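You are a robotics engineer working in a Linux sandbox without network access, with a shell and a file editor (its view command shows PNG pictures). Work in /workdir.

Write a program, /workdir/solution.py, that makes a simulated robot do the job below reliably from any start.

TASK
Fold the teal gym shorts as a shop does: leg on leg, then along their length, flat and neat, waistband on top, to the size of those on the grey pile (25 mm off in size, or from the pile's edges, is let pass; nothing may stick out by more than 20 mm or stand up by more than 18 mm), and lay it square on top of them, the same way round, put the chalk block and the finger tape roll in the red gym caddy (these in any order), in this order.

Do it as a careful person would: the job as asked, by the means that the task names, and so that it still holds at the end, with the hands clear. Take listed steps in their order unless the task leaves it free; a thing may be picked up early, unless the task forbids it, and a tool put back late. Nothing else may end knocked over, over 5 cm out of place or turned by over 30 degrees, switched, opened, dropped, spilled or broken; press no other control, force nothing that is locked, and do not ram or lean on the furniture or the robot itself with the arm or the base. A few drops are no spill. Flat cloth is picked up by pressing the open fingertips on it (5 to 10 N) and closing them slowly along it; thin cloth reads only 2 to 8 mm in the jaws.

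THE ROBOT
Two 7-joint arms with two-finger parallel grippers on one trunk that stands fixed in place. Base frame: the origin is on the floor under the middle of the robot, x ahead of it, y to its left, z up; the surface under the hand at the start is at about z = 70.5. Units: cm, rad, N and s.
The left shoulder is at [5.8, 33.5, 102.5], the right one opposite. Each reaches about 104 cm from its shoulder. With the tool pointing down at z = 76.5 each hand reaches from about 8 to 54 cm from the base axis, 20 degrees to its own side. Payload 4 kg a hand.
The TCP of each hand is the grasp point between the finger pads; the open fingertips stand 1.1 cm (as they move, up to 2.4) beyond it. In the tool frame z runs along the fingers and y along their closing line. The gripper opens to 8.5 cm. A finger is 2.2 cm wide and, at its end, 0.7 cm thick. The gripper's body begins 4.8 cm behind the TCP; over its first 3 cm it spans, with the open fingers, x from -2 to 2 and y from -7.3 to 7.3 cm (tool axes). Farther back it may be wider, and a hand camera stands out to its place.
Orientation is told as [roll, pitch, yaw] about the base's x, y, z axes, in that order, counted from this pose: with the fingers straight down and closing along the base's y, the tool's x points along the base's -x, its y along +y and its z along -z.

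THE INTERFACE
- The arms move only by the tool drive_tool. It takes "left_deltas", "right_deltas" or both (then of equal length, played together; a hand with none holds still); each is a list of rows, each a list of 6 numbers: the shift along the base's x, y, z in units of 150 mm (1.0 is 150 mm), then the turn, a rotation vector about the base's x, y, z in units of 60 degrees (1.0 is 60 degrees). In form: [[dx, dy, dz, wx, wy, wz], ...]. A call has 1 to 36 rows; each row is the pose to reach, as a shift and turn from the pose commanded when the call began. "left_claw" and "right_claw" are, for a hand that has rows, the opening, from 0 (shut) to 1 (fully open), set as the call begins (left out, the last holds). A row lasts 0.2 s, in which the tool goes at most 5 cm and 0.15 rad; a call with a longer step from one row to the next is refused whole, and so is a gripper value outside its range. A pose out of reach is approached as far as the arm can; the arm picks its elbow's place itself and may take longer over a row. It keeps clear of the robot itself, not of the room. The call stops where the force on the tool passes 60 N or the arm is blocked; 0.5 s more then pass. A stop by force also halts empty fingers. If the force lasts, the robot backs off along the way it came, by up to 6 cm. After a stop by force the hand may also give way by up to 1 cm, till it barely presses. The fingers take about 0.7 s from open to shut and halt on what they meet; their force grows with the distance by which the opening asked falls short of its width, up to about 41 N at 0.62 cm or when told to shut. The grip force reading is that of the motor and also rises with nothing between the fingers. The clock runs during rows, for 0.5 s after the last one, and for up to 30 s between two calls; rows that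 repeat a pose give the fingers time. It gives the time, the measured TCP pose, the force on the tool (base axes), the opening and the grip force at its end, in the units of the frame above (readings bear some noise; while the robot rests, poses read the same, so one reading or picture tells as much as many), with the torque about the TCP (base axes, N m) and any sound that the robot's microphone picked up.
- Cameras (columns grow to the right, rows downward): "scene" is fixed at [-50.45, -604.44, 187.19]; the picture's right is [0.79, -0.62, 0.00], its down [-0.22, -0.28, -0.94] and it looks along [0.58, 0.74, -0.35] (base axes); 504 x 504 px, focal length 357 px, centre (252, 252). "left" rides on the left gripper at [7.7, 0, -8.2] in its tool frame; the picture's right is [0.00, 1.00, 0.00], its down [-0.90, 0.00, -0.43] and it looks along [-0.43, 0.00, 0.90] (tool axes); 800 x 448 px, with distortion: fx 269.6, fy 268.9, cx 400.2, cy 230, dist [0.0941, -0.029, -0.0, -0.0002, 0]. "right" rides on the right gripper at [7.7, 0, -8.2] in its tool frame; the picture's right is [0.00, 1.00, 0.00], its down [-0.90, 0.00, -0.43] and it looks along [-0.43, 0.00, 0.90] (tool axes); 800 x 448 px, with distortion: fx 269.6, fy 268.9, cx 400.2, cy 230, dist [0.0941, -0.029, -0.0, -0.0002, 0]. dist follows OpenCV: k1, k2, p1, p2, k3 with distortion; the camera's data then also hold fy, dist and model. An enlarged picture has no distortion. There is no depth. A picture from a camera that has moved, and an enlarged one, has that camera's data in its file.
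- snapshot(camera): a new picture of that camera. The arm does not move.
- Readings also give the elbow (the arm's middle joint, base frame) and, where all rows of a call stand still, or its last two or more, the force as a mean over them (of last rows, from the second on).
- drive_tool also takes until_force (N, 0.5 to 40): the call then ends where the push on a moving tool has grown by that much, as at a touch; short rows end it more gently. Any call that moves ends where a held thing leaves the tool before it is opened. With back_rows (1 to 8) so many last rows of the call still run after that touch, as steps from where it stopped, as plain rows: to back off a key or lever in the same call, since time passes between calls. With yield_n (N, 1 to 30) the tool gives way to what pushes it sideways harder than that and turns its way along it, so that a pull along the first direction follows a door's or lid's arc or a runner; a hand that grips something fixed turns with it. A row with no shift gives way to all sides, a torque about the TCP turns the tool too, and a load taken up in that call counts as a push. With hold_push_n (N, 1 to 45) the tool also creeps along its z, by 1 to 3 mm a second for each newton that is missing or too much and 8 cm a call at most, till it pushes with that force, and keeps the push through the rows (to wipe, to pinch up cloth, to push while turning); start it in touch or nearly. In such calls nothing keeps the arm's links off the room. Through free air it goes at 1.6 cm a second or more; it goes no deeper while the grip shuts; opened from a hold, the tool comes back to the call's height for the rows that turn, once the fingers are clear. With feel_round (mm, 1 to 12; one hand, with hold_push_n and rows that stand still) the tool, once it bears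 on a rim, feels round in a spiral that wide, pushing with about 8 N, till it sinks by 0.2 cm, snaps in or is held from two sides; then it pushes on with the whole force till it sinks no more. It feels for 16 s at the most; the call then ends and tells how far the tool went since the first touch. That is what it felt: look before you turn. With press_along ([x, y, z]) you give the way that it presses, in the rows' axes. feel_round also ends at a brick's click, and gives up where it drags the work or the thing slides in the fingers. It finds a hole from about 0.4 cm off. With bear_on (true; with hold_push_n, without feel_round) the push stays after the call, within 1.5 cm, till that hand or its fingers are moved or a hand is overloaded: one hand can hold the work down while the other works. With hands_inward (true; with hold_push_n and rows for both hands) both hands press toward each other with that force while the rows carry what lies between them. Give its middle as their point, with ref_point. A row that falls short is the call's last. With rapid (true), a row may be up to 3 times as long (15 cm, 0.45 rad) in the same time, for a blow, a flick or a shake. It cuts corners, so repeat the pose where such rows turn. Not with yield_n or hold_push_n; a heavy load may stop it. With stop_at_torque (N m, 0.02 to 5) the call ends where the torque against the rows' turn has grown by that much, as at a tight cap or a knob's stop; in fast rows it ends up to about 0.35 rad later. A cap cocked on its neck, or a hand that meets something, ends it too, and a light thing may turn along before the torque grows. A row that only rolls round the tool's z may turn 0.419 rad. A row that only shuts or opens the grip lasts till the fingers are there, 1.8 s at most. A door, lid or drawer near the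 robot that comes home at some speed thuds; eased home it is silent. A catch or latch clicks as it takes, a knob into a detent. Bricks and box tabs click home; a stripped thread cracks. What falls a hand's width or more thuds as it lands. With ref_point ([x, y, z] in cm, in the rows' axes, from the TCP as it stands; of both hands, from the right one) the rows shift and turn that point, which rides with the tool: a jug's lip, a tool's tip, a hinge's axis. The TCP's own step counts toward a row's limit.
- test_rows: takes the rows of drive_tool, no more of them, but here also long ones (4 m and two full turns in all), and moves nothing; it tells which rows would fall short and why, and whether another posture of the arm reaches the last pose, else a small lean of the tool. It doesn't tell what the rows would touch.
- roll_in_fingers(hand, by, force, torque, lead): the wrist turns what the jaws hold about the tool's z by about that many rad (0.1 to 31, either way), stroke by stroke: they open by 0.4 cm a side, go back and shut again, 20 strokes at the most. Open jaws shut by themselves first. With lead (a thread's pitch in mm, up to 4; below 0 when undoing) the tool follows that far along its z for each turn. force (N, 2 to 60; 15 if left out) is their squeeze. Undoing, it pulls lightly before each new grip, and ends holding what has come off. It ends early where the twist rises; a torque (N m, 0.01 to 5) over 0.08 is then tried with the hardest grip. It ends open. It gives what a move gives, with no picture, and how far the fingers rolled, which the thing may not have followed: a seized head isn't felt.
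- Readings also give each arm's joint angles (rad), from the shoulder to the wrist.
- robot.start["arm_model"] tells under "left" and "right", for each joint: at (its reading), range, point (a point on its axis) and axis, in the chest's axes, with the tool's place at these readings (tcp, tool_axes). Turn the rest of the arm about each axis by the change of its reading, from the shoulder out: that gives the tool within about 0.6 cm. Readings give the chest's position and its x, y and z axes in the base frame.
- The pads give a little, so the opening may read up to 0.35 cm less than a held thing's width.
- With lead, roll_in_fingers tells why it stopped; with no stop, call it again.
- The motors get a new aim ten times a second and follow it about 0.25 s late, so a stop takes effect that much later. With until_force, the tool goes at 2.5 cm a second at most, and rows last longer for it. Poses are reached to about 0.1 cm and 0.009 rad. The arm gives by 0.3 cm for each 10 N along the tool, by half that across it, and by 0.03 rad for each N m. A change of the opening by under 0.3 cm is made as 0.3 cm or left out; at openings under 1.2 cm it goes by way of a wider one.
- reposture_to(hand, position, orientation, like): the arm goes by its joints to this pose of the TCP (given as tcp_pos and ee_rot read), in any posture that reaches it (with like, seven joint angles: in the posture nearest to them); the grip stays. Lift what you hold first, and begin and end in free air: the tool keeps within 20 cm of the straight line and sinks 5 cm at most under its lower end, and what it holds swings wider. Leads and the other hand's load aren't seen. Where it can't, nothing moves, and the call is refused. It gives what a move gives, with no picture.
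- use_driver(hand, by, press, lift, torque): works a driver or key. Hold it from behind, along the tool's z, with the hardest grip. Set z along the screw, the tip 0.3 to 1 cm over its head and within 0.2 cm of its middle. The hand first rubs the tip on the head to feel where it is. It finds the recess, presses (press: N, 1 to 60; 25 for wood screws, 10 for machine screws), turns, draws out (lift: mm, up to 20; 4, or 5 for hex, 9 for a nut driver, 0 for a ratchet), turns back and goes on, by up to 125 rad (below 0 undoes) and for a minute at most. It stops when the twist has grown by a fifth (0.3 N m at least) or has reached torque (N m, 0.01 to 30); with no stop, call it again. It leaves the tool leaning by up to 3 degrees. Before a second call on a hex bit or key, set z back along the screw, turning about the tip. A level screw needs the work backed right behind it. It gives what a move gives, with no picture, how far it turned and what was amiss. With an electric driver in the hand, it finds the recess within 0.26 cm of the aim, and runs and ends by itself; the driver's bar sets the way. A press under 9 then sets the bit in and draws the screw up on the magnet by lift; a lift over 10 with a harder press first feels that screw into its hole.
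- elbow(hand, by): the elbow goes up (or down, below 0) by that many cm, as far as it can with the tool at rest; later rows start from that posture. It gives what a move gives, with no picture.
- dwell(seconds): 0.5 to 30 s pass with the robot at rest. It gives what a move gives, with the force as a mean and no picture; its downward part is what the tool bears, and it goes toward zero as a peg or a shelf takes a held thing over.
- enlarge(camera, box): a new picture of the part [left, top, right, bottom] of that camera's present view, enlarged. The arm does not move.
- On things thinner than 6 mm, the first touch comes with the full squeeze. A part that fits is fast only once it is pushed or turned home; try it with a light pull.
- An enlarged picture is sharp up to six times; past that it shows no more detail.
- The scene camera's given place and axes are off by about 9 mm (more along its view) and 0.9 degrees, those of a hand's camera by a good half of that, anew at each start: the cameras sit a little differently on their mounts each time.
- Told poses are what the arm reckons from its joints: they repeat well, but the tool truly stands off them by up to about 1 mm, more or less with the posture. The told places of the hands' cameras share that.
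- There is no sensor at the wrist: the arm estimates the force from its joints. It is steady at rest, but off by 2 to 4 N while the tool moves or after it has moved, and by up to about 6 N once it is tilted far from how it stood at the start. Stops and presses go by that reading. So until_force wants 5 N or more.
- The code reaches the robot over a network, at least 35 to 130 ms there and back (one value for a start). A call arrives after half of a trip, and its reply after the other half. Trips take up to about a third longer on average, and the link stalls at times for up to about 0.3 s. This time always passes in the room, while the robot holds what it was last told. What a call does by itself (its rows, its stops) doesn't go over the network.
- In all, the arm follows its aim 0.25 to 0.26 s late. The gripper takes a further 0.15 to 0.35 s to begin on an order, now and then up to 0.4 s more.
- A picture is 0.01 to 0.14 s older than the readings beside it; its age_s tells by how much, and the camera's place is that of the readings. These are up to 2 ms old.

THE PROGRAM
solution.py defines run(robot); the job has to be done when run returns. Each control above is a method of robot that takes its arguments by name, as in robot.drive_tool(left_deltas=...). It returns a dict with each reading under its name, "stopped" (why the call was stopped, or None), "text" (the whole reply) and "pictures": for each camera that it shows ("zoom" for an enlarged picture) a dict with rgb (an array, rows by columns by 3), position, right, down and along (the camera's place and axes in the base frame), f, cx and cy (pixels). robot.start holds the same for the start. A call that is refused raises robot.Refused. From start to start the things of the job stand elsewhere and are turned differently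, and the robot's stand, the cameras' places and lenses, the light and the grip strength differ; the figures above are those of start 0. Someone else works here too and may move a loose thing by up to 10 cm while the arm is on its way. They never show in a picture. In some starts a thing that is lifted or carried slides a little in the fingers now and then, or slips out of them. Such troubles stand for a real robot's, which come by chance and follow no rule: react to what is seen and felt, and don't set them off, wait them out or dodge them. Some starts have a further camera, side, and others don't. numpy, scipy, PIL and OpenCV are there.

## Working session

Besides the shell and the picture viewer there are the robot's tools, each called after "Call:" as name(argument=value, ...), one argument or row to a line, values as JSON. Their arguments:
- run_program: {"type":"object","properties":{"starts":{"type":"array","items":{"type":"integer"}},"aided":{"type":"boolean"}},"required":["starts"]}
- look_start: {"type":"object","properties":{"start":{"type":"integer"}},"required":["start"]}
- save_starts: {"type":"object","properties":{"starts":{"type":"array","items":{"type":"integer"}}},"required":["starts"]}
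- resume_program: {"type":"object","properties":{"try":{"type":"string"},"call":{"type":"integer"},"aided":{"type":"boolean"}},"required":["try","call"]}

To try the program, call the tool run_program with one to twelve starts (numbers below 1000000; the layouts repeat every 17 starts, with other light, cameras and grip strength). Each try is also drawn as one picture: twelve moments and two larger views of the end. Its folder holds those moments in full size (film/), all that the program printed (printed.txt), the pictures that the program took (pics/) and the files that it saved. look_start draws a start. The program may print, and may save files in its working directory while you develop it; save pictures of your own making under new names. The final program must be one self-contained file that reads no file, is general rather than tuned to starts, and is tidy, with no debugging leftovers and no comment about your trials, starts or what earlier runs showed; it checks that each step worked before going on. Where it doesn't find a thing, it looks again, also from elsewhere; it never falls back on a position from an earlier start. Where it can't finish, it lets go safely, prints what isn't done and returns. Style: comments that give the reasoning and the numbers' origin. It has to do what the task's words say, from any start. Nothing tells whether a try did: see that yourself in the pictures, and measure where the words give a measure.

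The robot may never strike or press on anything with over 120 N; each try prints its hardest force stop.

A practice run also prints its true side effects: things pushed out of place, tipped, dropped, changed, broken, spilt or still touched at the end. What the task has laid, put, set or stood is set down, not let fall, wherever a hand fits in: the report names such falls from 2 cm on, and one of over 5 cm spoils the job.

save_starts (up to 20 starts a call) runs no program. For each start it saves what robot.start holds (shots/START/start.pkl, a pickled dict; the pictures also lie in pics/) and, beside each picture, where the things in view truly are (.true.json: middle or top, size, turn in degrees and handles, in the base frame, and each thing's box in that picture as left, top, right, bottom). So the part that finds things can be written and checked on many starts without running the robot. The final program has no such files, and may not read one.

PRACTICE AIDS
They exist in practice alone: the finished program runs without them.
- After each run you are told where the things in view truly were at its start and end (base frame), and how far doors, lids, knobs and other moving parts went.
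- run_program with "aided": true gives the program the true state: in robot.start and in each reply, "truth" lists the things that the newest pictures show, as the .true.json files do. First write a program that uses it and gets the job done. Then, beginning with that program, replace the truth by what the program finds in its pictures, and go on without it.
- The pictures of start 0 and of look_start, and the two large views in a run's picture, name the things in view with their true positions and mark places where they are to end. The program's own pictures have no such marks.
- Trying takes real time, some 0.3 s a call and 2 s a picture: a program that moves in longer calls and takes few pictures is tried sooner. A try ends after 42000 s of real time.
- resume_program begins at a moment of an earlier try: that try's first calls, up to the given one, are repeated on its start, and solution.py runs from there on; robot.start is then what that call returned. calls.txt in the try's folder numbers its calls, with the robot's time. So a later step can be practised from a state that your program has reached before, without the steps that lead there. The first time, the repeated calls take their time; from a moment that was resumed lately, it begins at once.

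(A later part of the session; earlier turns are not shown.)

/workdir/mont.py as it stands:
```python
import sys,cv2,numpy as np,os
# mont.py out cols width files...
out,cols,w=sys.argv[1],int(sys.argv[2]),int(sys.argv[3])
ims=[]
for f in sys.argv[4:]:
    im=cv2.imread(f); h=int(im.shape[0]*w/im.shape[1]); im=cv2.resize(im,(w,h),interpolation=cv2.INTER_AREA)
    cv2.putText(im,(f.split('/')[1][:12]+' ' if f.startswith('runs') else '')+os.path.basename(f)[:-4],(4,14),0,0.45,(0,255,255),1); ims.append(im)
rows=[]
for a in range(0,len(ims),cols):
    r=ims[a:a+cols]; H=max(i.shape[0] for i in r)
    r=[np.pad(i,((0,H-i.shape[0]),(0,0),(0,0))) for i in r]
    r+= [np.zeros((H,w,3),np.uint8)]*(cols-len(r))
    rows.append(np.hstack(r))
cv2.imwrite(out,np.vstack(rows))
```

Call:
run_program(
  starts=[0,1,2,3,4,5,6,7,9,11],
  aided=true,
)

```text
start 0: the program crashed; ended at 45 s after 24 calls; force stops 0; side effects: none; picture: runs/008_start0/film.png
truly, at the start (base frame, cm): teal gym shorts middle [55.5, -17.3, 74.0], its own corners (two of the hem, then the upper outer ends) [[60.4, -18.4, 70.6], [59.9, -6.6, 70.6], [48.8, -5.4, 71.0], [46.5, -20.2, 70.7]], the middle of its top edge [53.4, -9.6, 70.6], 18% lying open; chalk block middle [73.6, 32.1, 72.0], turned -81.0 degrees; red gym caddy top [73.2, 16.5, 70.9], turned -90.0 degrees; finger tape roll middle [73.0, 43.3, 71.7], turned -83.0 degrees; folded gym shorts middle [49.6, 31.5, 73.3], turned -88.0 degrees; folded gym shorts middle [48.8, 31.3, 71.7], turned -91.0 degrees; linen tray middle [49.9, 32.1, 71.1], turned -90.0 degrees
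truly, at the end (base frame, cm): teal gym shorts middle [53.1, -41.7, 72.1], its own corners (two of the hem, then the upper outer ends) [[33.9, -41.7, 72.8], [52.8, -18.1, 71.0], [45.2, -38.2, 71.1], [75.8, -39.2, 71.4]], the middle of its top edge [57.1, -37.0, 72.5], 37% lying open; chalk block middle [73.6, 32.1, 72.0], turned -81.0 degrees; red gym caddy top [73.2, 16.5, 70.9], turned -90.0 degrees; finger tape roll middle [73.0, 43.3, 71.7], turned -83.0 degrees; coffee mill crank middle [64.0, -68.7, 90.3], turned to 0.0 degrees (shut 0.0, open 360.0); coffee mill drawer middle [61.8, -62.0, 73.7], slid to 0.0 (shut 0.0, open 7.5); coffee mill middle [64.0, -62.0, 78.8], turned -90.0 degrees; mug middle [59.4, -78.1, 75.1], turned 150.0 degrees; striped tea towel middle [42.7, -91.3, 73.2], its own corners [[41.8, -95.0, 70.6], [40.1, -79.0, 70.6], [46.6, -84.0, 70.6], [43.7, -105.4, 70.6]], 18% lying open
truly, parts that move: coffee mill drawer slides from 0 (shut) to 75 (open) mm: 0 at the start, 0 to 0 on the way, 0 at the end; coffee mill crank turns from 0 (shut) to 360 (open) degrees: 0 at the start, 0 to 0 on the way, 0 at the end
Traceback (most recent call last):
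  File "solution.py", line 203, in run
    a=(O-W)@u; c=(O-W)@v; near=(abs(c)<7)&(a<-20); K=O[near][np.argmax(a[near])]; hem=a[abs(c)<14].min()
                                                             ~~~~~~~~~^^^^^^^^^
ValueError: attempt to get argmax of an empty sequence

start 1: the program crashed; ended at 46 s after 24 calls; force stops 0; side effects: none; picture: runs/008_start1/film.png
truly, at the start (base frame, cm): teal gym shorts middle [45.5, -12.3, 74.0], its own corners (two of the hem, then the upper outer ends) [[50.4, -13.4, 70.6], [49.9, -1.6, 70.6], [38.8, -0.4, 71.0], [36.5, -15.2, 70.7]], the middle of its top edge [43.4, -4.6, 70.6], 18% lying open; chalk block middle [61.1, 36.4, 72.0], turned -104.0 degrees; red gym caddy top [62.3, 21.2, 70.9], turned -92.0 degrees; finger tape roll middle [60.8, 46.0, 71.7], turned -97.0 degrees; gym caddy middle [62.3, 21.2, 72.7], turned -92.0 degrees; folded gym shorts middle [37.2, 34.0, 73.3], turned -89.0 degrees; folded gym shorts middle [36.4, 33.8, 71.7], turned -91.0 degrees; linen tray middle [37.6, 34.5, 71.1], turned -90.0 degrees; coffee mill crank middle [54.0, -63.7, 90.3], turned to 0.0 degrees (shut 0.0, open 360.0); coffee pad middle [65.0, -47.5, 72.3], turned 0.0 degrees; coffee mill middle [54.0, -57.0, 78.8], turned -90.0 degrees; coffee pad middle [65.0, -47.5, 71.1], turned 0.0 degrees; coffee mill drawer middle [51.8, -57.0, 73.7], slid to 0.0 (shut 0.0, open 7.5); coffee dripper middle [75.7, -52.8, 86.4], turned 170.0 degrees
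truly, at the end (base frame, cm): teal gym shorts middle [44.9, -37.1, 72.2], its own corners (two of the hem, then the upper outer ends) [[25.9, -37.4, 73.3], [46.4, -13.9, 70.9], [35.9, -35.0, 71.3], [67.2, -34.4, 71.5]], the middle of its top edge [48.1, -33.3, 72.8], 36% lying open; chalk block middle [61.1, 36.4, 72.0], turned -104.0 degrees; red gym caddy top [62.3, 21.2, 70.9], turned -92.0 degrees; finger tape roll middle [60.8, 46.0, 71.7], turned -97.0 degrees; coffee mill crank middle [54.0, -63.7, 90.3], turned to 0.0 degrees (shut 0.0, open 360.0); coffee mill middle [54.0, -57.0, 78.8], turned -90.0 degrees; coffee mill drawer middle [51.8, -57.0, 73.7], slid to 0.0 (shut 0.0, open 7.5); mug middle [49.4, -73.1, 75.1], turned 150.0 degrees; cup of coffee beans middle [61.0, -68.0, 74.0], turned 0.0 degrees; striped tea towel middle [32.7, -86.3, 73.2], its own corners [[31.8, -90.0, 70.6], [30.1, -74.0, 70.6], [36.6, -79.0, 70.6], [33.7, -100.4, 70.6]], 18% lying open
truly, parts that move: coffee mill crank turns from 0 (shut) to 360 (open) degrees: 0 at the start, 0 to 0 on the way, 0 at the end; coffee mill drawer slides from 0 (shut) to 75 (open) mm: 0 at the start, 0 to 0 on the way, 0 at the end
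Traceback (most recent call last):
  File "solution.py", line 203, in run
    a=(O-W)@u; c=(O-W)@v; near=(abs(c)<7)&(a<-20); K=O[near][np.argmax(a[near])]; hem=a[abs(c)<14].min()
                                                             ~~~~~~~~~^^^^^^^^^
ValueError: attempt to get argmax of an empty sequence

start 2: the program crashed; ended at 42 s after 24 calls; force stops 0; side effects: none; picture: runs/008_start2/film.png
truly, at the start (base frame, cm): teal gym shorts middle [50.5, -12.3, 74.0], its own corners (two of the hem, then the upper outer ends) [[55.4, -13.4, 70.6], [54.9, -1.6, 70.6], [43.8, -0.4, 71.0], [41.5, -15.2, 70.7]], the middle of its top edge [48.4, -4.6, 70.6], 18% lying open; chalk block middle [68.6, 36.6, 72.0], turned -72.0 degrees; red gym caddy top [66.7, 22.4, 70.9], turned -89.0 degrees; finger tape roll middle [67.3, 45.8, 71.7], turned -69.0 degrees; folded gym shorts middle [41.0, 36.4, 73.3], turned -90.0 degrees; gym caddy middle [66.7, 22.4, 72.7], turned -89.0 degrees; coffee mill crank middle [59.0, -63.7, 90.3], turned to 0.0 degrees (shut 0.0, open 360.0); coffee mill middle [59.0, -57.0, 78.8], turned -90.0 degrees; linen tray middle [41.4, 37.0, 71.1], turned -91.0 degrees; folded gym shorts middle [40.2, 36.3, 71.7], turned -92.0 degrees; coffee pad middle [70.0, -47.5, 72.3], turned 0.0 degrees; coffee mill drawer middle [56.8, -57.0, 73.7], slid to 0.0 (shut 0.0, open 7.5); coffee pad middle [70.0, -47.5, 71.1], turned 0.0 degrees
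truly, at the end (base frame, cm): teal gym shorts middle [49.1, -35.2, 72.2], its own corners (two of the hem, then the upper outer ends) [[30.9, -45.7, 71.6], [49.0, -12.0, 70.9], [41.3, -32.5, 71.8], [72.3, -33.6, 71.5]], the middle of its top edge [53.7, -31.2, 73.9], 37% lying open; chalk block middle [68.6, 36.6, 72.0], turned -72.0 degrees; red gym caddy top [66.7, 22.4, 70.9], turned -89.0 degrees; finger tape roll middle [67.3, 45.8, 71.7], turned -69.0 degrees; coffee mill crank middle [59.0, -63.7, 90.3], turned to 0.0 degrees (shut 0.0, open 360.0); coffee mill middle [59.0, -57.0, 78.8], turned -90.0 degrees; coffee mill drawer middle [56.8, -57.0, 73.7], slid to 0.0 (shut 0.0, open 7.5); mug middle [54.4, -73.1, 75.1], turned 150.0 degrees; striped tea towel middle [37.7, -86.3, 73.2], its own corners [[36.8, -90.0, 70.6], [35.1, -74.0, 70.6], [41.6, -79.0, 70.6], [38.7, -100.4, 70.6]], 18% lying open; cup of coffee beans middle [66.0, -68.0, 74.0], turned 0.0 degrees
truly, parts that move: coffee mill crank turns from 0 (shut) to 360 (open) degrees: 0 at the start, 0 to 0 on the way, 0 at the end; coffee mill drawer slides from 0 (shut) to 75 (open) mm: 0 at the start, 0 to 0 on the way, 0 at the end
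Traceback (most recent call last):
  File "solution.py", line 203, in run
    a=(O-W)@u; c=(O-W)@v; near=(abs(c)<7)&(a<-20); K=O[near][np.argmax(a[near])]; hem=a[abs(c)<14].min()
                                                             ~~~~~~~~~^^^^^^^^^
ValueError: attempt to get argmax of an empty sequence

start 3: the program crashed; ended at 43 s after 24 calls; force stops 0; side effects: none; picture: runs/008_start3/film.png
truly, at the start (base frame, cm): teal gym shorts middle [45.5, 2.7, 74.0], its own corners (two of the hem, then the upper outer ends) [[50.4, 1.6, 70.6], [49.9, 13.4, 70.6], [38.8, 14.6, 71.0], [36.5, -0.2, 70.7]], the middle of its top edge [43.4, 10.4, 70.6], 18% lying open; chalk block middle [64.7, 52.0, 72.0], turned -122.0 degrees; red gym caddy top [63.2, 36.5, 70.9], turned -90.0 degrees; finger tape roll middle [61.6, 62.8, 71.7], turned -107.0 degrees; gym caddy middle [63.2, 36.5, 72.7], turned -90.0 degrees; folded gym shorts middle [37.8, 47.5, 73.3], turned -90.0 degrees; folded gym shorts middle [37.0, 47.4, 71.7], turned -93.0 degrees; linen tray middle [38.2, 48.0, 71.1], turned -92.0 degrees
truly, at the end (base frame, cm): teal gym shorts middle [44.4, -21.9, 72.2], its own corners (two of the hem, then the upper outer ends) [[26.0, -24.5, 73.5], [45.2, 0.9, 70.8], [36.2, -19.5, 71.2], [67.1, -18.9, 71.6]], the middle of its top edge [48.1, -17.6, 73.0], 36% lying open; chalk block middle [64.7, 52.0, 72.0], turned -122.0 degrees; red gym caddy top [63.2, 36.5, 70.9], turned -90.0 degrees; finger tape roll middle [61.6, 62.8, 71.7], turned -107.0 degrees; coffee mill crank middle [54.0, -48.7, 90.3], turned to 0.0 degrees (shut 0.0, open 360.0); coffee mill middle [54.0, -42.0, 78.8], turned -90.0 degrees; coffee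 mill drawer middle [51.8, -42.0, 73.7], slid to 0.0 (shut 0.0, open 7.5); mug middle [49.4, -58.1, 75.1], turned 150.0 degrees; cup of coffee beans middle [61.0, -53.0, 74.0], turned 0.0 degrees; striped tea towel middle [32.7, -71.3, 73.2], its own corners [[31.8, -75.0, 70.6], [30.1, -59.0, 70.6], [36.6, -64.0, 70.6], [33.7, -85.4, 70.6]], 18% lying open
truly, parts that move: coffee mill drawer slides from 0 (shut) to 75 (open) mm: 0 at the start, 0 to 0 on the way, 0 at the end; coffee mill crank turns from 0 (shut) to 360 (open) degrees: 0 at the start, 0 to 0 on the way, 0 at the end
Traceback (most recent call last):
  File "solution.py", line 203, in run
    a=(O-W)@u; c=(O-W)@v; near=(abs(c)<7)&(a<-20); K=O[near][np.argmax(a[near])]; hem=a[abs(c)<14].min()
                                                             ~~~~~~~~~^^^^^^^^^
ValueError: attempt to get argmax of an empty sequence

start 4: the program crashed; ended at 43 s after 24 calls; force stops 0; side effects: none; picture: runs/008_start4/film.png
truly, at the start (base frame, cm): teal gym shorts middle [55.5, -2.3, 74.0], its own corners (two of the hem, then the upper outer ends) [[60.4, -3.4, 70.6], [59.9, 8.4, 70.6], [48.8, 9.6, 71.0], [46.5, -5.2, 70.7]], the middle of its top edge [53.4, 5.4, 70.6], 18% lying open; chalk block middle [70.7, 43.8, 72.0], turned -81.0 degrees; red gym caddy top [72.3, 28.6, 70.9], turned -93.0 degrees; finger tape roll middle [72.4, 53.3, 71.7], turned -79.0 degrees; folded gym shorts middle [47.8, 43.5, 73.3], turned -89.0 degrees; folded gym shorts middle [47.0, 43.2, 71.7], turned -91.0 degrees; linen tray middle [48.2, 44.0, 71.1], turned -90.0 degrees
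truly, at the end (base frame, cm): teal gym shorts middle [52.2, -28.3, 72.1], its own corners (two of the hem, then the upper outer ends) [[33.7, -26.3, 72.2], [52.2, -6.7, 70.9], [45.4, -21.6, 72.6], [76.0, -26.6, 71.6]], the middle of its top edge [57.3, -22.9, 71.5], 36% lying open; chalk block middle [70.7, 43.8, 72.0], turned -81.0 degrees; red gym caddy top [72.3, 28.6, 70.9], turned -93.0 degrees; finger tape roll middle [72.4, 53.3, 71.7], turned -79.0 degrees; coffee mill crank middle [64.0, -53.7, 90.3], turned to 0.0 degrees (shut 0.0, open 360.0); mug middle [59.4, -63.1, 75.1], turned 150.0 degrees; striped tea towel middle [42.7, -76.3, 73.2], its own corners [[41.8, -80.0, 70.6], [40.1, -64.0, 70.6], [46.6, -69.0, 70.6], [43.7, -90.4, 70.6]], 18% lying open; coffee mill drawer middle [61.8, -47.0, 73.7], slid to 0.0 (shut 0.0, open 7.5); coffee mill middle [64.0, -47.0, 78.8], turned -90.0 degrees
truly, parts that move: coffee mill drawer slides from 0 (shut) to 75 (open) mm: 0 at the start, 0 to 0 on the way, 0 at the end; coffee mill crank turns from 0 (shut) to 360 (open) degrees: 0 at the start, 0 to 0 on the way, 0 at the end
Traceback (most recent call last):
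  File "solution.py", line 203, in run
    a=(O-W)@u; c=(O-W)@v; near=(abs(c)<7)&(a<-20); K=O[near][np.argmax(a[near])]; hem=a[abs(c)<14].min()
                                                             ~~~~~~~~~^^^^^^^^^
ValueError: attempt to get argmax of an empty sequence

start 5: the program crashed; ended at 39 s after 24 calls; force stops 0; side effects: none; picture: runs/008_start5/film.png
truly, at the start (base frame, cm): teal gym shorts middle [50.5, -2.3, 74.0], its own corners (two of the hem, then the upper outer ends) [[55.4, -3.4, 70.6], [54.9, 8.4, 70.6], [43.8, 9.6, 71.0], [41.5, -5.2, 70.7]], the middle of its top edge [48.4, 5.4, 70.6], 18% lying open; chalk block middle [69.8, 45.3, 72.0], turned -108.0 degrees; red gym caddy top [67.9, 31.3, 70.9], turned -92.0 degrees; finger tape roll middle [68.5, 53.5, 71.7], turned -92.0 degrees; folded gym shorts middle [42.7, 41.4, 73.3], turned -93.0 degrees; gym caddy middle [67.9, 31.3, 72.7], turned -92.0 degrees; folded gym shorts middle [41.8, 41.8, 71.7], turned -96.0 degrees; linen tray middle [43.1, 41.9, 71.1], turned -95.0 degrees
truly, at the end (base frame, cm): teal gym shorts middle [48.9, -25.7, 71.9], its own corners (two of the hem, then the upper outer ends) [[29.9, -24.6, 72.4], [48.7, -3.9, 70.9], [42.1, -17.0, 73.0], [72.6, -24.0, 71.7]], the middle of its top edge [54.1, -20.4, 71.6], 38% lying open; chalk block middle [69.8, 45.3, 72.0], turned -108.0 degrees; red gym caddy top [67.9, 31.3, 70.9], turned -92.0 degrees; finger tape roll middle [68.5, 53.5, 71.7], turned -92.0 degrees; coffee mill crank middle [59.0, -53.7, 90.3], turned to 0.0 degrees (shut 0.0, open 360.0); coffee mill middle [59.0, -47.0, 78.8], turned -90.0 degrees; coffee mill drawer middle [56.8, -47.0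, 73.7], slid to 0.0 (shut 0.0, open 7.5); mug middle [54.4, -63.1, 75.1], turned 150.0 degrees; cup of coffee beans middle [66.0, -58.0, 74.0], turned 0.0 degrees; striped tea towel middle [37.7, -76.3, 73.2], its own corners [[36.8, -80.0, 70.6], [35.1, -64.0, 70.6], [41.6, -69.0, 70.6], [38.7, -90.4, 70.6]], 18% lying open; coffee pad middle [70.0, -37.5, 72.3], turned 0.0 degrees; coffee pad middle [70.0, -37.5, 71.1], turned 0.0 degrees; coffee dripper middle [80.7, -42.8, 86.4], turned 170.0 degrees
truly, parts that move: coffee mill drawer slides from 0 (shut) to 75 (open) mm: 0 at the start, 0 to 0 on the way, 0 at the end; coffee mill crank turns from 0 (shut) to 360 (open) degrees: 0 at the start, 0 to 0 on the way, 0 at the end
Traceback (most recent call last):
  File "solution.py", line 203, in run
    a=(O-W)@u; c=(O-W)@v; near=(abs(c)<7)&(a<-20); K=O[near][np.argmax(a[near])]; hem=a[abs(c)<14].min()
                                                             ~~~~~~~~~^^^^^^^^^
ValueError: attempt to get argmax of an empty sequence

start 6: the program crashed; ended at 40 s after 24 calls; force stops 0; side effects: none; picture: runs/008_start6/film.png
truly, at the start (base frame, cm): teal gym shorts middle [45.5, -7.3, 74.0], its own corners (two of the hem, then the upper outer ends) [[50.4, -8.4, 70.6], [49.9, 3.4, 70.6], [38.8, 4.6, 71.0], [36.5, -10.2, 70.7]], the middle of its top edge [43.4, 0.4, 70.6], 18% lying open; chalk block middle [60.4, 41.7, 72.0], turned -59.0 degrees; red gym caddy top [62.3, 26.5, 70.9], turned -90.0 degrees; finger tape roll middle [62.9, 51.8, 71.7], turned -82.0 degrees; gym caddy middle [62.3, 26.5, 72.7], turned -90.0 degrees; folded gym shorts middle [37.4, 38.7, 73.3], turned -88.0 degrees; folded gym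 shorts middle [36.6, 38.5, 71.7], turned -90.0 degrees; linen tray middle [37.8, 39.2, 71.1], turned -89.0 degrees
truly, at the end (base frame, cm): teal gym shorts middle [44.4, -31.7, 72.2], its own corners (two of the hem, then the upper outer ends) [[25.5, -32.5, 73.0], [44.1, -9.5, 70.7], [36.0, -28.7, 71.6], [67.3, -29.2, 71.4]], the middle of its top edge [48.4, -27.6, 73.0], 36% lying open; chalk block middle [60.4, 41.7, 72.0], turned -59.0 degrees; red gym caddy top [62.3, 26.5, 70.9], turned -90.0 degrees; finger tape roll middle [62.9, 51.8, 71.7], turned -82.0 degrees; coffee mill crank middle [54.0, -58.7, 90.3], turned to 0.0 degrees (shut 0.0, open 360.0); coffee mill middle [54.0, -52.0, 78.8], turned -90.0 degrees; coffee mill drawer middle [51.8, -52.0, 73.7], slid to 0.0 (shut 0.0, open 7.5); mug middle [49.4, -68.1, 75.1], turned 150.0 degrees; cup of coffee beans middle [61.0, -63.0, 74.0], turned 0.0 degrees; striped tea towel middle [32.7, -81.3, 73.2], its own corners [[31.8, -85.0, 70.6], [30.1, -69.0, 70.6], [36.6, -74.0, 70.6], [33.7, -95.4, 70.6]], 18% lying open
truly, parts that move: coffee mill drawer slides from 0 (shut) to 75 (open) mm: 0 at the start, 0 to 0 on the way, 0 at the end; coffee mill crank turns from 0 (shut) to 360 (open) degrees: 0 at the start, 0 to 0 on the way, 0 at the end
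Traceback (most recent call last):
  File "solution.py", line 203, in run
    a=(O-W)@u; c=(O-W)@v; near=(abs(c)<7)&(a<-20); K=O[near][np.argmax(a[near])]; hem=a[abs(c)<14].min()
                                                             ~~~~~~~~~^^^^^^^^^
ValueError: attempt to get argmax of an empty sequence

start 7: the program crashed; ended at 42 s after 24 calls; force stops 0; side effects: none; picture: runs/008_start7/film.png
truly, at the start (base frame, cm): teal gym shorts middle [55.2, 4.5, 74.0], its own corners (two of the hem, then the upper outer ends) [[60.0, 3.5, 70.6], [59.3, 15.2, 70.6], [48.2, 16.2, 71.0], [46.2, 1.4, 70.7]], the middle of its top edge [52.9, 12.1, 70.6], 18% lying open; chalk block middle [71.1, 45.6, 72.0], turned -78.0 degrees; red gym caddy top [72.8, 31.7, 70.9], turned -92.0 degrees; finger tape roll middle [72.6, 53.3, 71.7], turned -94.0 degrees; folded gym shorts middle [48.9, 46.7, 73.3], turned -88.0 degrees; coffee mill crank middle [64.0, -53.7, 90.3], turned to 0.0 degrees (shut 0.0, open 360.0); coffee mill middle [64.0, -47.0, 78.8], turned -90.0 degrees; folded gym shorts middle [48.1, 46.5, 71.7], turned -91.0 degrees; coffee mill drawer middle [61.8, -47.0, 73.7], slid to 0.0 (shut 0.0, open 7.5); coffee pad middle [75.0, -37.5, 72.3], turned 0.0 degrees; linen tray middle [49.2, 47.2, 71.1], turned -89.0 degrees; coffee pad middle [75.0, -37.5, 71.1], turned 0.0 degrees
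truly, at the end (base frame, cm): teal gym shorts middle [52.4, -26.1, 72.0], its own corners (two of the hem, then the upper outer ends) [[33.8, -24.7, 72.1], [52.6, -4.8, 70.8], [46.0, -17.3, 72.8], [76.2, -23.6, 71.7]], the middle of its top edge [57.6, -19.7, 71.1], 38% lying open; chalk block middle [71.1, 45.6, 72.0], turned -78.0 degrees; red gym caddy top [72.8, 31.7, 70.9], turned -92.0 degrees; finger tape roll middle [72.6, 53.3, 71.7], turned -94.0 degrees; coffee mill crank middle [64.0, -53.7, 90.3], turned to 0.0 degrees (shut 0.0, open 360.0); coffee mill drawer middle [61.8, -47.0, 73.7], slid to 0.0 (shut 0.0, open 7.5); coffee mill middle [64.0, -47.0, 78.8], turned -90.0 degrees; mug middle [59.4, -63.1, 75.1], turned 150.0 degrees; striped tea towel middle [42.7, -76.3, 73.2], its own corners [[41.8, -80.0, 70.6], [40.1, -64.0, 70.6], [46.6, -69.0, 70.6], [43.7, -90.4, 70.6]], 18% lying open
truly, parts that move: coffee mill crank turns from 0 (shut) to 360 (open) degrees: 0 at the start, 0 to 0 on the way, 0 at the end; coffee mill drawer slides from 0 (shut) to 75 (open) mm: 0 at the start, 0 to 0 on the way, 0 at the end
Traceback (most recent call last):
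  File "solution.py", line 203, in run
    a=(O-W)@u; c=(O-W)@v; near=(abs(c)<7)&(a<-20); K=O[near][np.argmax(a[near])]; hem=a[abs(c)<14].min()
                                                             ~~~~~~~~~^^^^^^^^^
ValueError: attempt to get argmax of an empty sequence

start 9: the program crashed; ended at 46 s after 24 calls; force stops 0; side effects: none; picture: runs/008_start9/film.png
truly, at the start (base frame, cm): teal gym shorts middle [50.5, -7.3, 74.0], its own corners (two of the hem, then the upper outer ends) [[55.4, -8.4, 70.6], [54.9, 3.4, 70.6], [43.8, 4.6, 71.0], [41.5, -10.2, 70.7]], the middle of its top edge [48.4, 0.4, 70.6], 18% lying open; chalk block middle [69.2, 42.3, 72.0], turned -85.0 degrees; red gym caddy top [68.2, 26.5, 70.9], turned -90.0 degrees; finger tape roll middle [66.4, 51.6, 71.7], turned -90.0 degrees; folded gym shorts middle [42.7, 33.2, 73.3], turned -96.0 degrees; folded gym shorts middle [42.0, 33.9, 71.7], turned -98.0 degrees; linen tray middle [43.1, 33.7, 71.1], turned -97.0 degrees; gym caddy middle [68.2, 26.5, 72.7], turned -90.0 degrees; coffee pad middle [70.0, -42.5, 72.3], turned 0.0 degrees; coffee pad middle [70.0, -42.5, 71.1], turned 0.0 degrees; coffee mill middle [59.0, -52.0, 78.8], turned -90.0 degrees; coffee mill drawer middle [56.8, -52.0, 73.7], slid to 0.0 (shut 0.0, open 7.5)
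truly, at the end (base frame, cm): teal gym shorts middle [49.7, -32.8, 72.1], its own corners (two of the hem, then the upper outer ends) [[30.7, -30.2, 72.2], [50.8, -11.1, 70.9], [41.7, -28.2, 71.8], [72.6, -30.5, 71.7]], the middle of its top edge [53.8, -28.2, 72.3], 36% lying open; chalk block middle [69.2, 42.3, 72.0], turned -85.0 degrees; red gym caddy top [68.2, 26.5, 70.9], turned -90.0 degrees; finger tape roll middle [66.4, 51.6, 71.7], turned -90.0 degrees; coffee mill crank middle [59.0, -58.7, 90.3], turned to 0.0 degrees (shut 0.0, open 360.0); coffee mill middle [59.0, -52.0, 78.8], turned -90.0 degrees; coffee mill drawer middle [56.8, -52.0, 73.7], slid to 0.0 (shut 0.0, open 7.5); mug middle [54.4, -68.1, 75.1], turned 150.0 degrees; striped tea towel middle [37.7, -81.3, 73.2], its own corners [[36.8, -85.0, 70.6], [35.1, -69.0, 70.6], [41.6, -74.0, 70.6], [38.7, -95.4, 70.6]], 18% lying open; cup of coffee beans middle [66.0, -63.0, 74.0], turned 0.0 degrees
truly, parts that move: coffee mill drawer slides from 0 (shut) to 75 (open) mm: 0 at the start, 0 to 0 on the way, 0 at the end; coffee mill crank turns from 0 (shut) to 360 (open) degrees: 0 at the start, 0 to 0 on the way, 0 at the end
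Traceback (most recent call last):
  File "solution.py", line 203, in run
    a=(O-W)@u; c=(O-W)@v; near=(abs(c)<7)&(a<-20); K=O[near][np.argmax(a[near])]; hem=a[abs(c)<14].min()
                                                             ~~~~~~~~~^^^^^^^^^
ValueError: attempt to get argmax of an empty sequence

start 11: the program crashed; ended at 44 s after 24 calls; force stops 0; side effects: none; picture: runs/008_start11/film.png
truly, at the start (base frame, cm): teal gym shorts middle [55.5, -12.3, 74.0], its own corners (two of the hem, then the upper outer ends) [[60.4, -13.4, 70.6], [59.9, -1.6, 70.6], [48.8, -0.4, 71.0], [46.5, -15.2, 70.7]], the middle of its top edge [53.4, -4.6, 70.6], 18% lying open; chalk block middle [71.3, 37.5, 72.0], turned -87.0 degrees; red gym caddy top [72.7, 23.0, 70.9], turned -87.0 degrees; finger tape roll middle [71.8, 45.0, 71.7], turned -99.0 degrees; folded gym shorts middle [47.8, 30.1, 73.3], turned -85.0 degrees; coffee mill crank middle [64.0, -63.7, 90.3], turned to 0.0 degrees (shut 0.0, open 360.0); folded gym shorts middle [47.0, 30.2, 71.7], turned -88.0 degrees; coffee mill middle [64.0, -57.0, 78.8], turned -90.0 degrees; coffee mill drawer middle [61.8, -57.0, 73.7], slid to 0.0 (shut 0.0, open 7.5); linen tray middle [48.1, 30.7, 71.1], turned -87.0 degrees
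truly, at the end (base frame, cm): teal gym shorts middle [53.2, -36.1, 72.1], its own corners (two of the hem, then the upper outer ends) [[34.2, -37.2, 72.7], [54.4, -13.8, 71.1], [45.5, -33.9, 71.1], [76.2, -33.3, 71.7]], the middle of its top edge [57.4, -31.3, 72.9], 38% lying open; chalk block middle [71.3, 37.5, 72.0], turned -87.0 degrees; red gym caddy top [72.7, 23.0, 70.9], turned -87.0 degrees; finger tape roll middle [71.8, 45.0, 71.7], turned -99.0 degrees; coffee mill crank middle [64.0, -63.7, 90.3], turned to 0.0 degrees (shut 0.0, open 360.0); coffee mill drawer middle [61.8, -57.0, 73.7], slid to 0.0 (shut 0.0, open 7.5); coffee mill middle [64.0, -57.0, 78.8], turned -90.0 degrees; mug middle [59.4, -73.1, 75.1], turned 150.0 degrees; striped tea towel middle [42.7, -86.3, 73.2], its own corners [[41.8, -90.0, 70.6], [40.1, -74.0, 70.6], [46.6, -79.0, 70.6], [43.7, -100.4, 70.6]], 18% lying open
truly, parts that move: coffee mill crank turns from 0 (shut) to 360 (open) degrees: 0 at the start, 0 to 0 on the way, 0 at the end; coffee mill drawer slides from 0 (shut) to 75 (open) mm: 0 at the start, 0 to 0 on the way, 0 at the end
Traceback (most recent call last):
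  File "solution.py", line 203, in run
    a=(O-W)@u; c=(O-W)@v; near=(abs(c)<7)&(a<-20); K=O[near][np.argmax(a[near])]; hem=a[abs(c)<14].min()
                                                             ~~~~~~~~~^^^^^^^^^
ValueError: attempt to get argmax of an empty sequence
```

```bash
cd /workdir && ls runs/008_start2 runs/008_start2/pics && cat runs/008_start2/log.txt; for s in 0 4 5; do grep -E "hang|at B|B shut|taut" runs/008_start$s/log.txt; done
```

```text
runs/008_start2:
calls.txt
film
film.png
log.txt
pics
printed.txt
solution.py

runs/008_start2/pics:
000_left.json
000_left.png
000_right.json
000_right.png
000_scene.json
000_scene.png
003_right.json
003_right.png
004_left.json
004_left.png
005_zoom.json
005_zoom.png
006_zoom.json
006_zoom.png
014_right.json
014_right.png
015_left.json
015_left.png
017_left.json
017_left.png
018_right.json
018_right.png
023_left.json
023_left.png
029_left.json
029_left.png
030_zoom.json
030_zoom.png
start 2 6 4.5 4.5
x0,yc 23.5 -16.1
right hand would fall short: row 1 (row 1: joint 4 at its end (1 is at the shoulder); short by 22.0 cm and 0.0 rad; no clear posture reaches the last pose from here)
pressed t=10 l:[ 36.  15. 125.] w8.53 F[2. 2. 2.] r:[ 41.8 -15.2  73. ] w4.56 F[ 0. -1.  7.] [[55.4,-13.4,70.6],[54.8,-1.5,70.6],[43.6,-0.4,70.9],[41.5,-15.2,70.6]] [48.4, -4.6, 70.6] 0.18 82.4
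shut t=15 l:[ 36.  15. 125.] w8.53 F[2. 2. 2.] r:[ 41.9 -15.   73.3] w0.48 F[-1.  1.  8.] [[55.4,-13.4,70.6],[53.4,-1.0,70.6],[41.8,-2.0,71.0],[41.7,-14.7,70.6]] [47.3, -5.3, 70.6] 0.17 82.4
hang t=21 l:[42.  13.9 93. ] w8.53 F[ 2.  2. -1.] r:[ 41.9 -18.3 119.7] w0.24 F[-0. -2. -2.] [[37.1,-21.8,73.0],[52.0,-1.7,70.7],[32.8,-15.0,84.4],[40.0,-17.9,115.7]] [35.6, -17.5, 96.3] 0.17 118.4
short left [37.89  7.73 91.45  1.87  0.29 -1.09] [ 32.69 -14.96  86.24   2.82   1.23  -0.42] [0.354, 0.712, 0.597, 2.531, -1.698, 1.506, 3.065]
at B t=24 l:[37.9  7.7 91.4] w8.53 F[0. 3. 2.] r:[ 41.9 -18.3 119.7] w0.24 F[ 0.  0. -3.] [[36.3,-23.8,73.2],[52.0,-1.7,70.7],[32.3,-15.5,84.6],[39.9,-17.9,115.8]] [35.1, -18.4, 96.5] 0.17 118.4
B shut t=26 l:[37.9  7.7 91.4] w0.0 F[0. 3. 3.] r:[ 41.9 -18.3 119.7] w0.24 F[ 0.  0. -3.] [[36.4,-24.0,73.2],[52.0,-1.7,70.7],[32.3,-15.7,84.6],[39.9,-17.9,115.8]] [35.1, -18.5, 96.5] 0.17 118.4
taut 38.9 False t=31 l:[ 37.4   3.6 122.4] w0.0 F[3. 1. 0.] r:[ 37.3 -35.3 122. ] w0.24 F[ 0.  2. -2.] [[32.7,-42.8,75.6],[49.0,-8.7,71.0],[26.3,-36.7,87.6],[35.5,-34.8,118.1]] [30.0, -37.9, 99.2] 0.23 120.8
down t=37 l:[73.1  3.7 74.2] w0.0 F[3. 1. 2.] r:[ 73.4 -35.2  74.4] w0.24 F[-2.  0.  2.] [[31.0,-45.3,71.8],[49.0,-12.0,70.9],[41.4,-32.5,71.8],[72.5,-33.4,71.4]] [53.9, -31.1, 73.7] 0.36 77.3
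open t=42 l:[ 36.  -11.1 123.9] w8.53 F[0. 1. 1.] r:[ 35.9 -58.  105.1] w4.25 F[ 2.  1. -1.] [[30.9,-45.7,71.6],[49.0,-12.0,70.9],[41.3,-32.5,71.8],[72.3,-33.6,71.5]] [53.7, -31.2, 73.9] 0.37 77.1
real 979.5539708137512
hang t=22 l:[42.  8. 93.] w8.51 F[-1. -1. -1.] r:[ 41.9 -24.2 119.7] w0.26 F[ 0.  0. -2.] [[34.0,-29.0,73.6],[56.9,-7.5,70.9],[32.0,-19.7,84.9],[39.8,-23.8,115.7]] [34.3, -23.2, 96.7] 0.18 118.4
at B t=24 l:[37.5  1.9 91.5] w8.51 F[-3.  1. -0.] r:[ 41.9 -24.2 119.7] w0.26 F[ 1. -0. -1.] [[34.6,-29.0,73.5],[56.9,-7.5,70.9],[32.2,-19.8,84.8],[39.8,-23.8,115.7]] [34.5, -23.2, 96.6] 0.18 118.4
B shut t=26 l:[37.6  1.9 91.5] w0.0 F[-3.  1. -1.] r:[ 41.9 -24.2 119.7] w0.26 F[ 1. -0. -2.] [[35.2,-27.6,73.3],[56.9,-7.5,70.9],[33.3,-18.5,84.6],[39.8,-23.8,115.7]] [35.0, -22.3, 96.4] 0.18 118.4
taut 39.1 False t=32 l:[ 42.1  -2.2 122.2] w0.0 F[-2. -1. -0.] r:[ 42.3 -41.2 122.1] w0.23 F[-0.  3. -2.] [[35.8,-46.4,75.8],[52.4,-15.7,71.1],[32.1,-38.1,87.4],[40.4,-40.6,118.1]] [35.2, -40.7, 98.9] 0.21 120.7
hang t=18 l:[42.  20.1 93. ] w8.51 F[ 1. -2.  2.] r:[ 41.9 -11.9 119.5] w0.3 F[-1.  0. -2.] [[35.0,-15.9,73.0],[56.2,6.7,70.9],[32.6,-7.3,84.5],[39.8,-11.7,115.5]] [35.0, -10.5, 96.2] 0.18 118.2
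at B t=23 l:[36.9 13.2 91. ] w8.51 F[-1. -4.  3.] r:[ 41.9 -11.9 119.5] w0.3 F[-1.  0. -2.] [[35.1,-17.1,73.1],[56.2,6.7,70.9],[32.0,-8.7,84.5],[39.8,-11.7,115.5]] [34.7, -11.7, 96.3] 0.19 118.2
B shut t=25 l:[36.9 13.2 91. ] w0.0 F[-1. -4.  3.] r:[ 41.9 -11.9 119.5] w0.3 F[-1.  0. -2.] [[35.0,-17.1,73.2],[56.2,6.7,70.9],[32.0,-8.7,84.5],[39.8,-11.7,115.5]] [34.7, -11.7, 96.3] 0.19 118.2
taut 38.7 False t=32 l:[ 42.4   9.7 122.2] w0.0 F[ 0. -0.  2.] r:[ 42.2 -29.  121.9] w0.3 F[-1.  1.  0.] [[36.8,-35.4,75.5],[51.1,-2.3,71.1],[31.6,-28.3,87.3],[40.3,-28.5,117.9]] [35.1, -30.1, 98.8] 0.21 120.6
hang t=18 l:[42.  22.8 93. ] w8.5 F[0. 2. 5.] r:[ 41.8  -9.3 119.5] w0.27 F[-0.  1. -3.] [[34.5,-13.3,73.0],[51.1,8.2,70.7],[31.9,-4.5,84.7],[39.6,-8.9,115.6]] [34.4, -8.1, 96.4] 0.18 118.2
at B t=20 l:[36.9 16.3 91.2] w8.5 F[1. 1. 3.] r:[ 41.8  -9.3 119.5] w0.27 F[ 1. -0. -2.] [[36.3,-15.7,73.0],[51.1,8.2,70.7],[31.6,-7.3,84.5],[39.6,-9.1,115.6]] [34.6, -10.0, 96.3] 0.18 118.2
B shut t=23 l:[36.9 16.3 91.2] w0.0 F[1. 1. 3.] r:[ 41.8  -9.3 119.5] w0.27 F[ 1. -0. -2.] [[35.8,-14.7,73.0],[51.1,8.2,70.7],[31.7,-6.2,84.6],[39.6,-9.0,115.6]] [34.5, -9.3, 96.3] 0.18 118.2
taut 38.8 False t=27 l:[ 37.5  12.5 122.3] w0.0 F[1. 0. 2.] r:[ 37.2 -26.3 121.9] w0.27 F[ 1.  1. -2.] [[31.7,-33.3,75.5],[47.8,-0.1,70.9],[25.7,-26.3,87.7],[35.2,-25.8,118.0]] [29.6, -28.0, 99.0] 0.22 120.6
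```

```bash
cd /workdir && python mont.py tmp/m.png 2 800 runs/008_start2/pics/004_left.png runs/008_start2/pics/006_zoom.png runs/008_start2/pics/014_right.png runs/008_start2/pics/015_left.png runs/008_start2/pics/017_left.png runs/008_start2/pics/030_zoom.png; ls runs; cat e3.py; sed -n 1,30p e4.py
```

```text
002_start2
003_start2
004_start2
005_start2
006_start2
006_start3
006_start7
007_start2
007_start3
007_start7
008_start0
008_start1
008_start11
008_start2
008_start3
008_start4
008_start5
008_start6
008_start7
008_start9
def run(robot):
    b=Bot(robot)
    b.snap('left'); b.tell()
    T=b.truth(); c=np.array(T['own_corners'][2])
    b.go(left=pose(c+[0,12,4],4.71,(0,-1.3)),claw={'left':0.8}); b.snap('left'); b.tell()
    c=np.array(b.truth()['own_corners'][2])
    b.go(left=pose(c+[0,0.3,1.5],4.71,(0,-1.3)),step=2); b.snap('left'); b.tell()
    b.grip(rows=5,left=0); b.snap('left'); b.tell()
    b.go(left=pose([55,6,128],4.71,(0.6,-0.5)),right=pose([55,-28,128],-1.57,(0.6,0.5))); b.snap('left'); b.tell()
    b.go(left=pose([72,6,122],4.71,(0.7,-0.3)),right=pose([72,-29,122],-1.57,(0.7,0.3))); b.snap('left'); b.tell()
    b.go(left=[pose([72,6,116],4.71,(0.7,-0.3)),pose([30,6,76],4.71,(0.3,-0.2)),pose([25,6,74],4.71,(0.3,-0.2))],
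         right=[pose([72,-29,116],-1.57,(0.7,0.3)),pose([30,-29,76],-1.57,(0.3,0.2)),pose([25,-29,74],-1.57,(0.3,0.2))],step=3); b.snap('left'); b.tell()
    b.grip(rows=3,left=0.6,right=0.6)
    b.go(left=[b.by('left',dz=10),pose([40,35,110],3.14)],right=[b.by('right',dz=10),pose([48,-12,112],0,(-0.2,0))]); b.snap('right'); b.tell()
def run(robot):
    t=time.time()
    b=Bot(robot); print(b.cmd)
    b.go(left=pose([42,45,105],3.14),right=pose([48,-14,108],-PI))
    overview(b); print(b.last['text'])
    z=robot.enlarge(camera='right',box=[230,40,570,330]); print(z['pictures']['zoom']['rgb'].shape)
    b.go(right=pose([55,-30,95],-PI))
    pinch(b,'right',(70,-31.5),-PI,w=6)
    b.snap('right')
    b.go(right=b.by('right',dz=13,dy=-3,dx=-2)); b.snap('right'); b.tell('lift')
    b.go(right=b.by('right',dz=-12,dy=-5,dx=2),step=2); b.snap('right'); b.tell('down')
    b.grip(rows=2,right=0.6)
    b.go(right=b.by('right',dz=15))
    overview(b); b.tell('end')
    z=robot.enlarge(camera='right',box=[230,40,570,330])
    print(time.time()-t)
```

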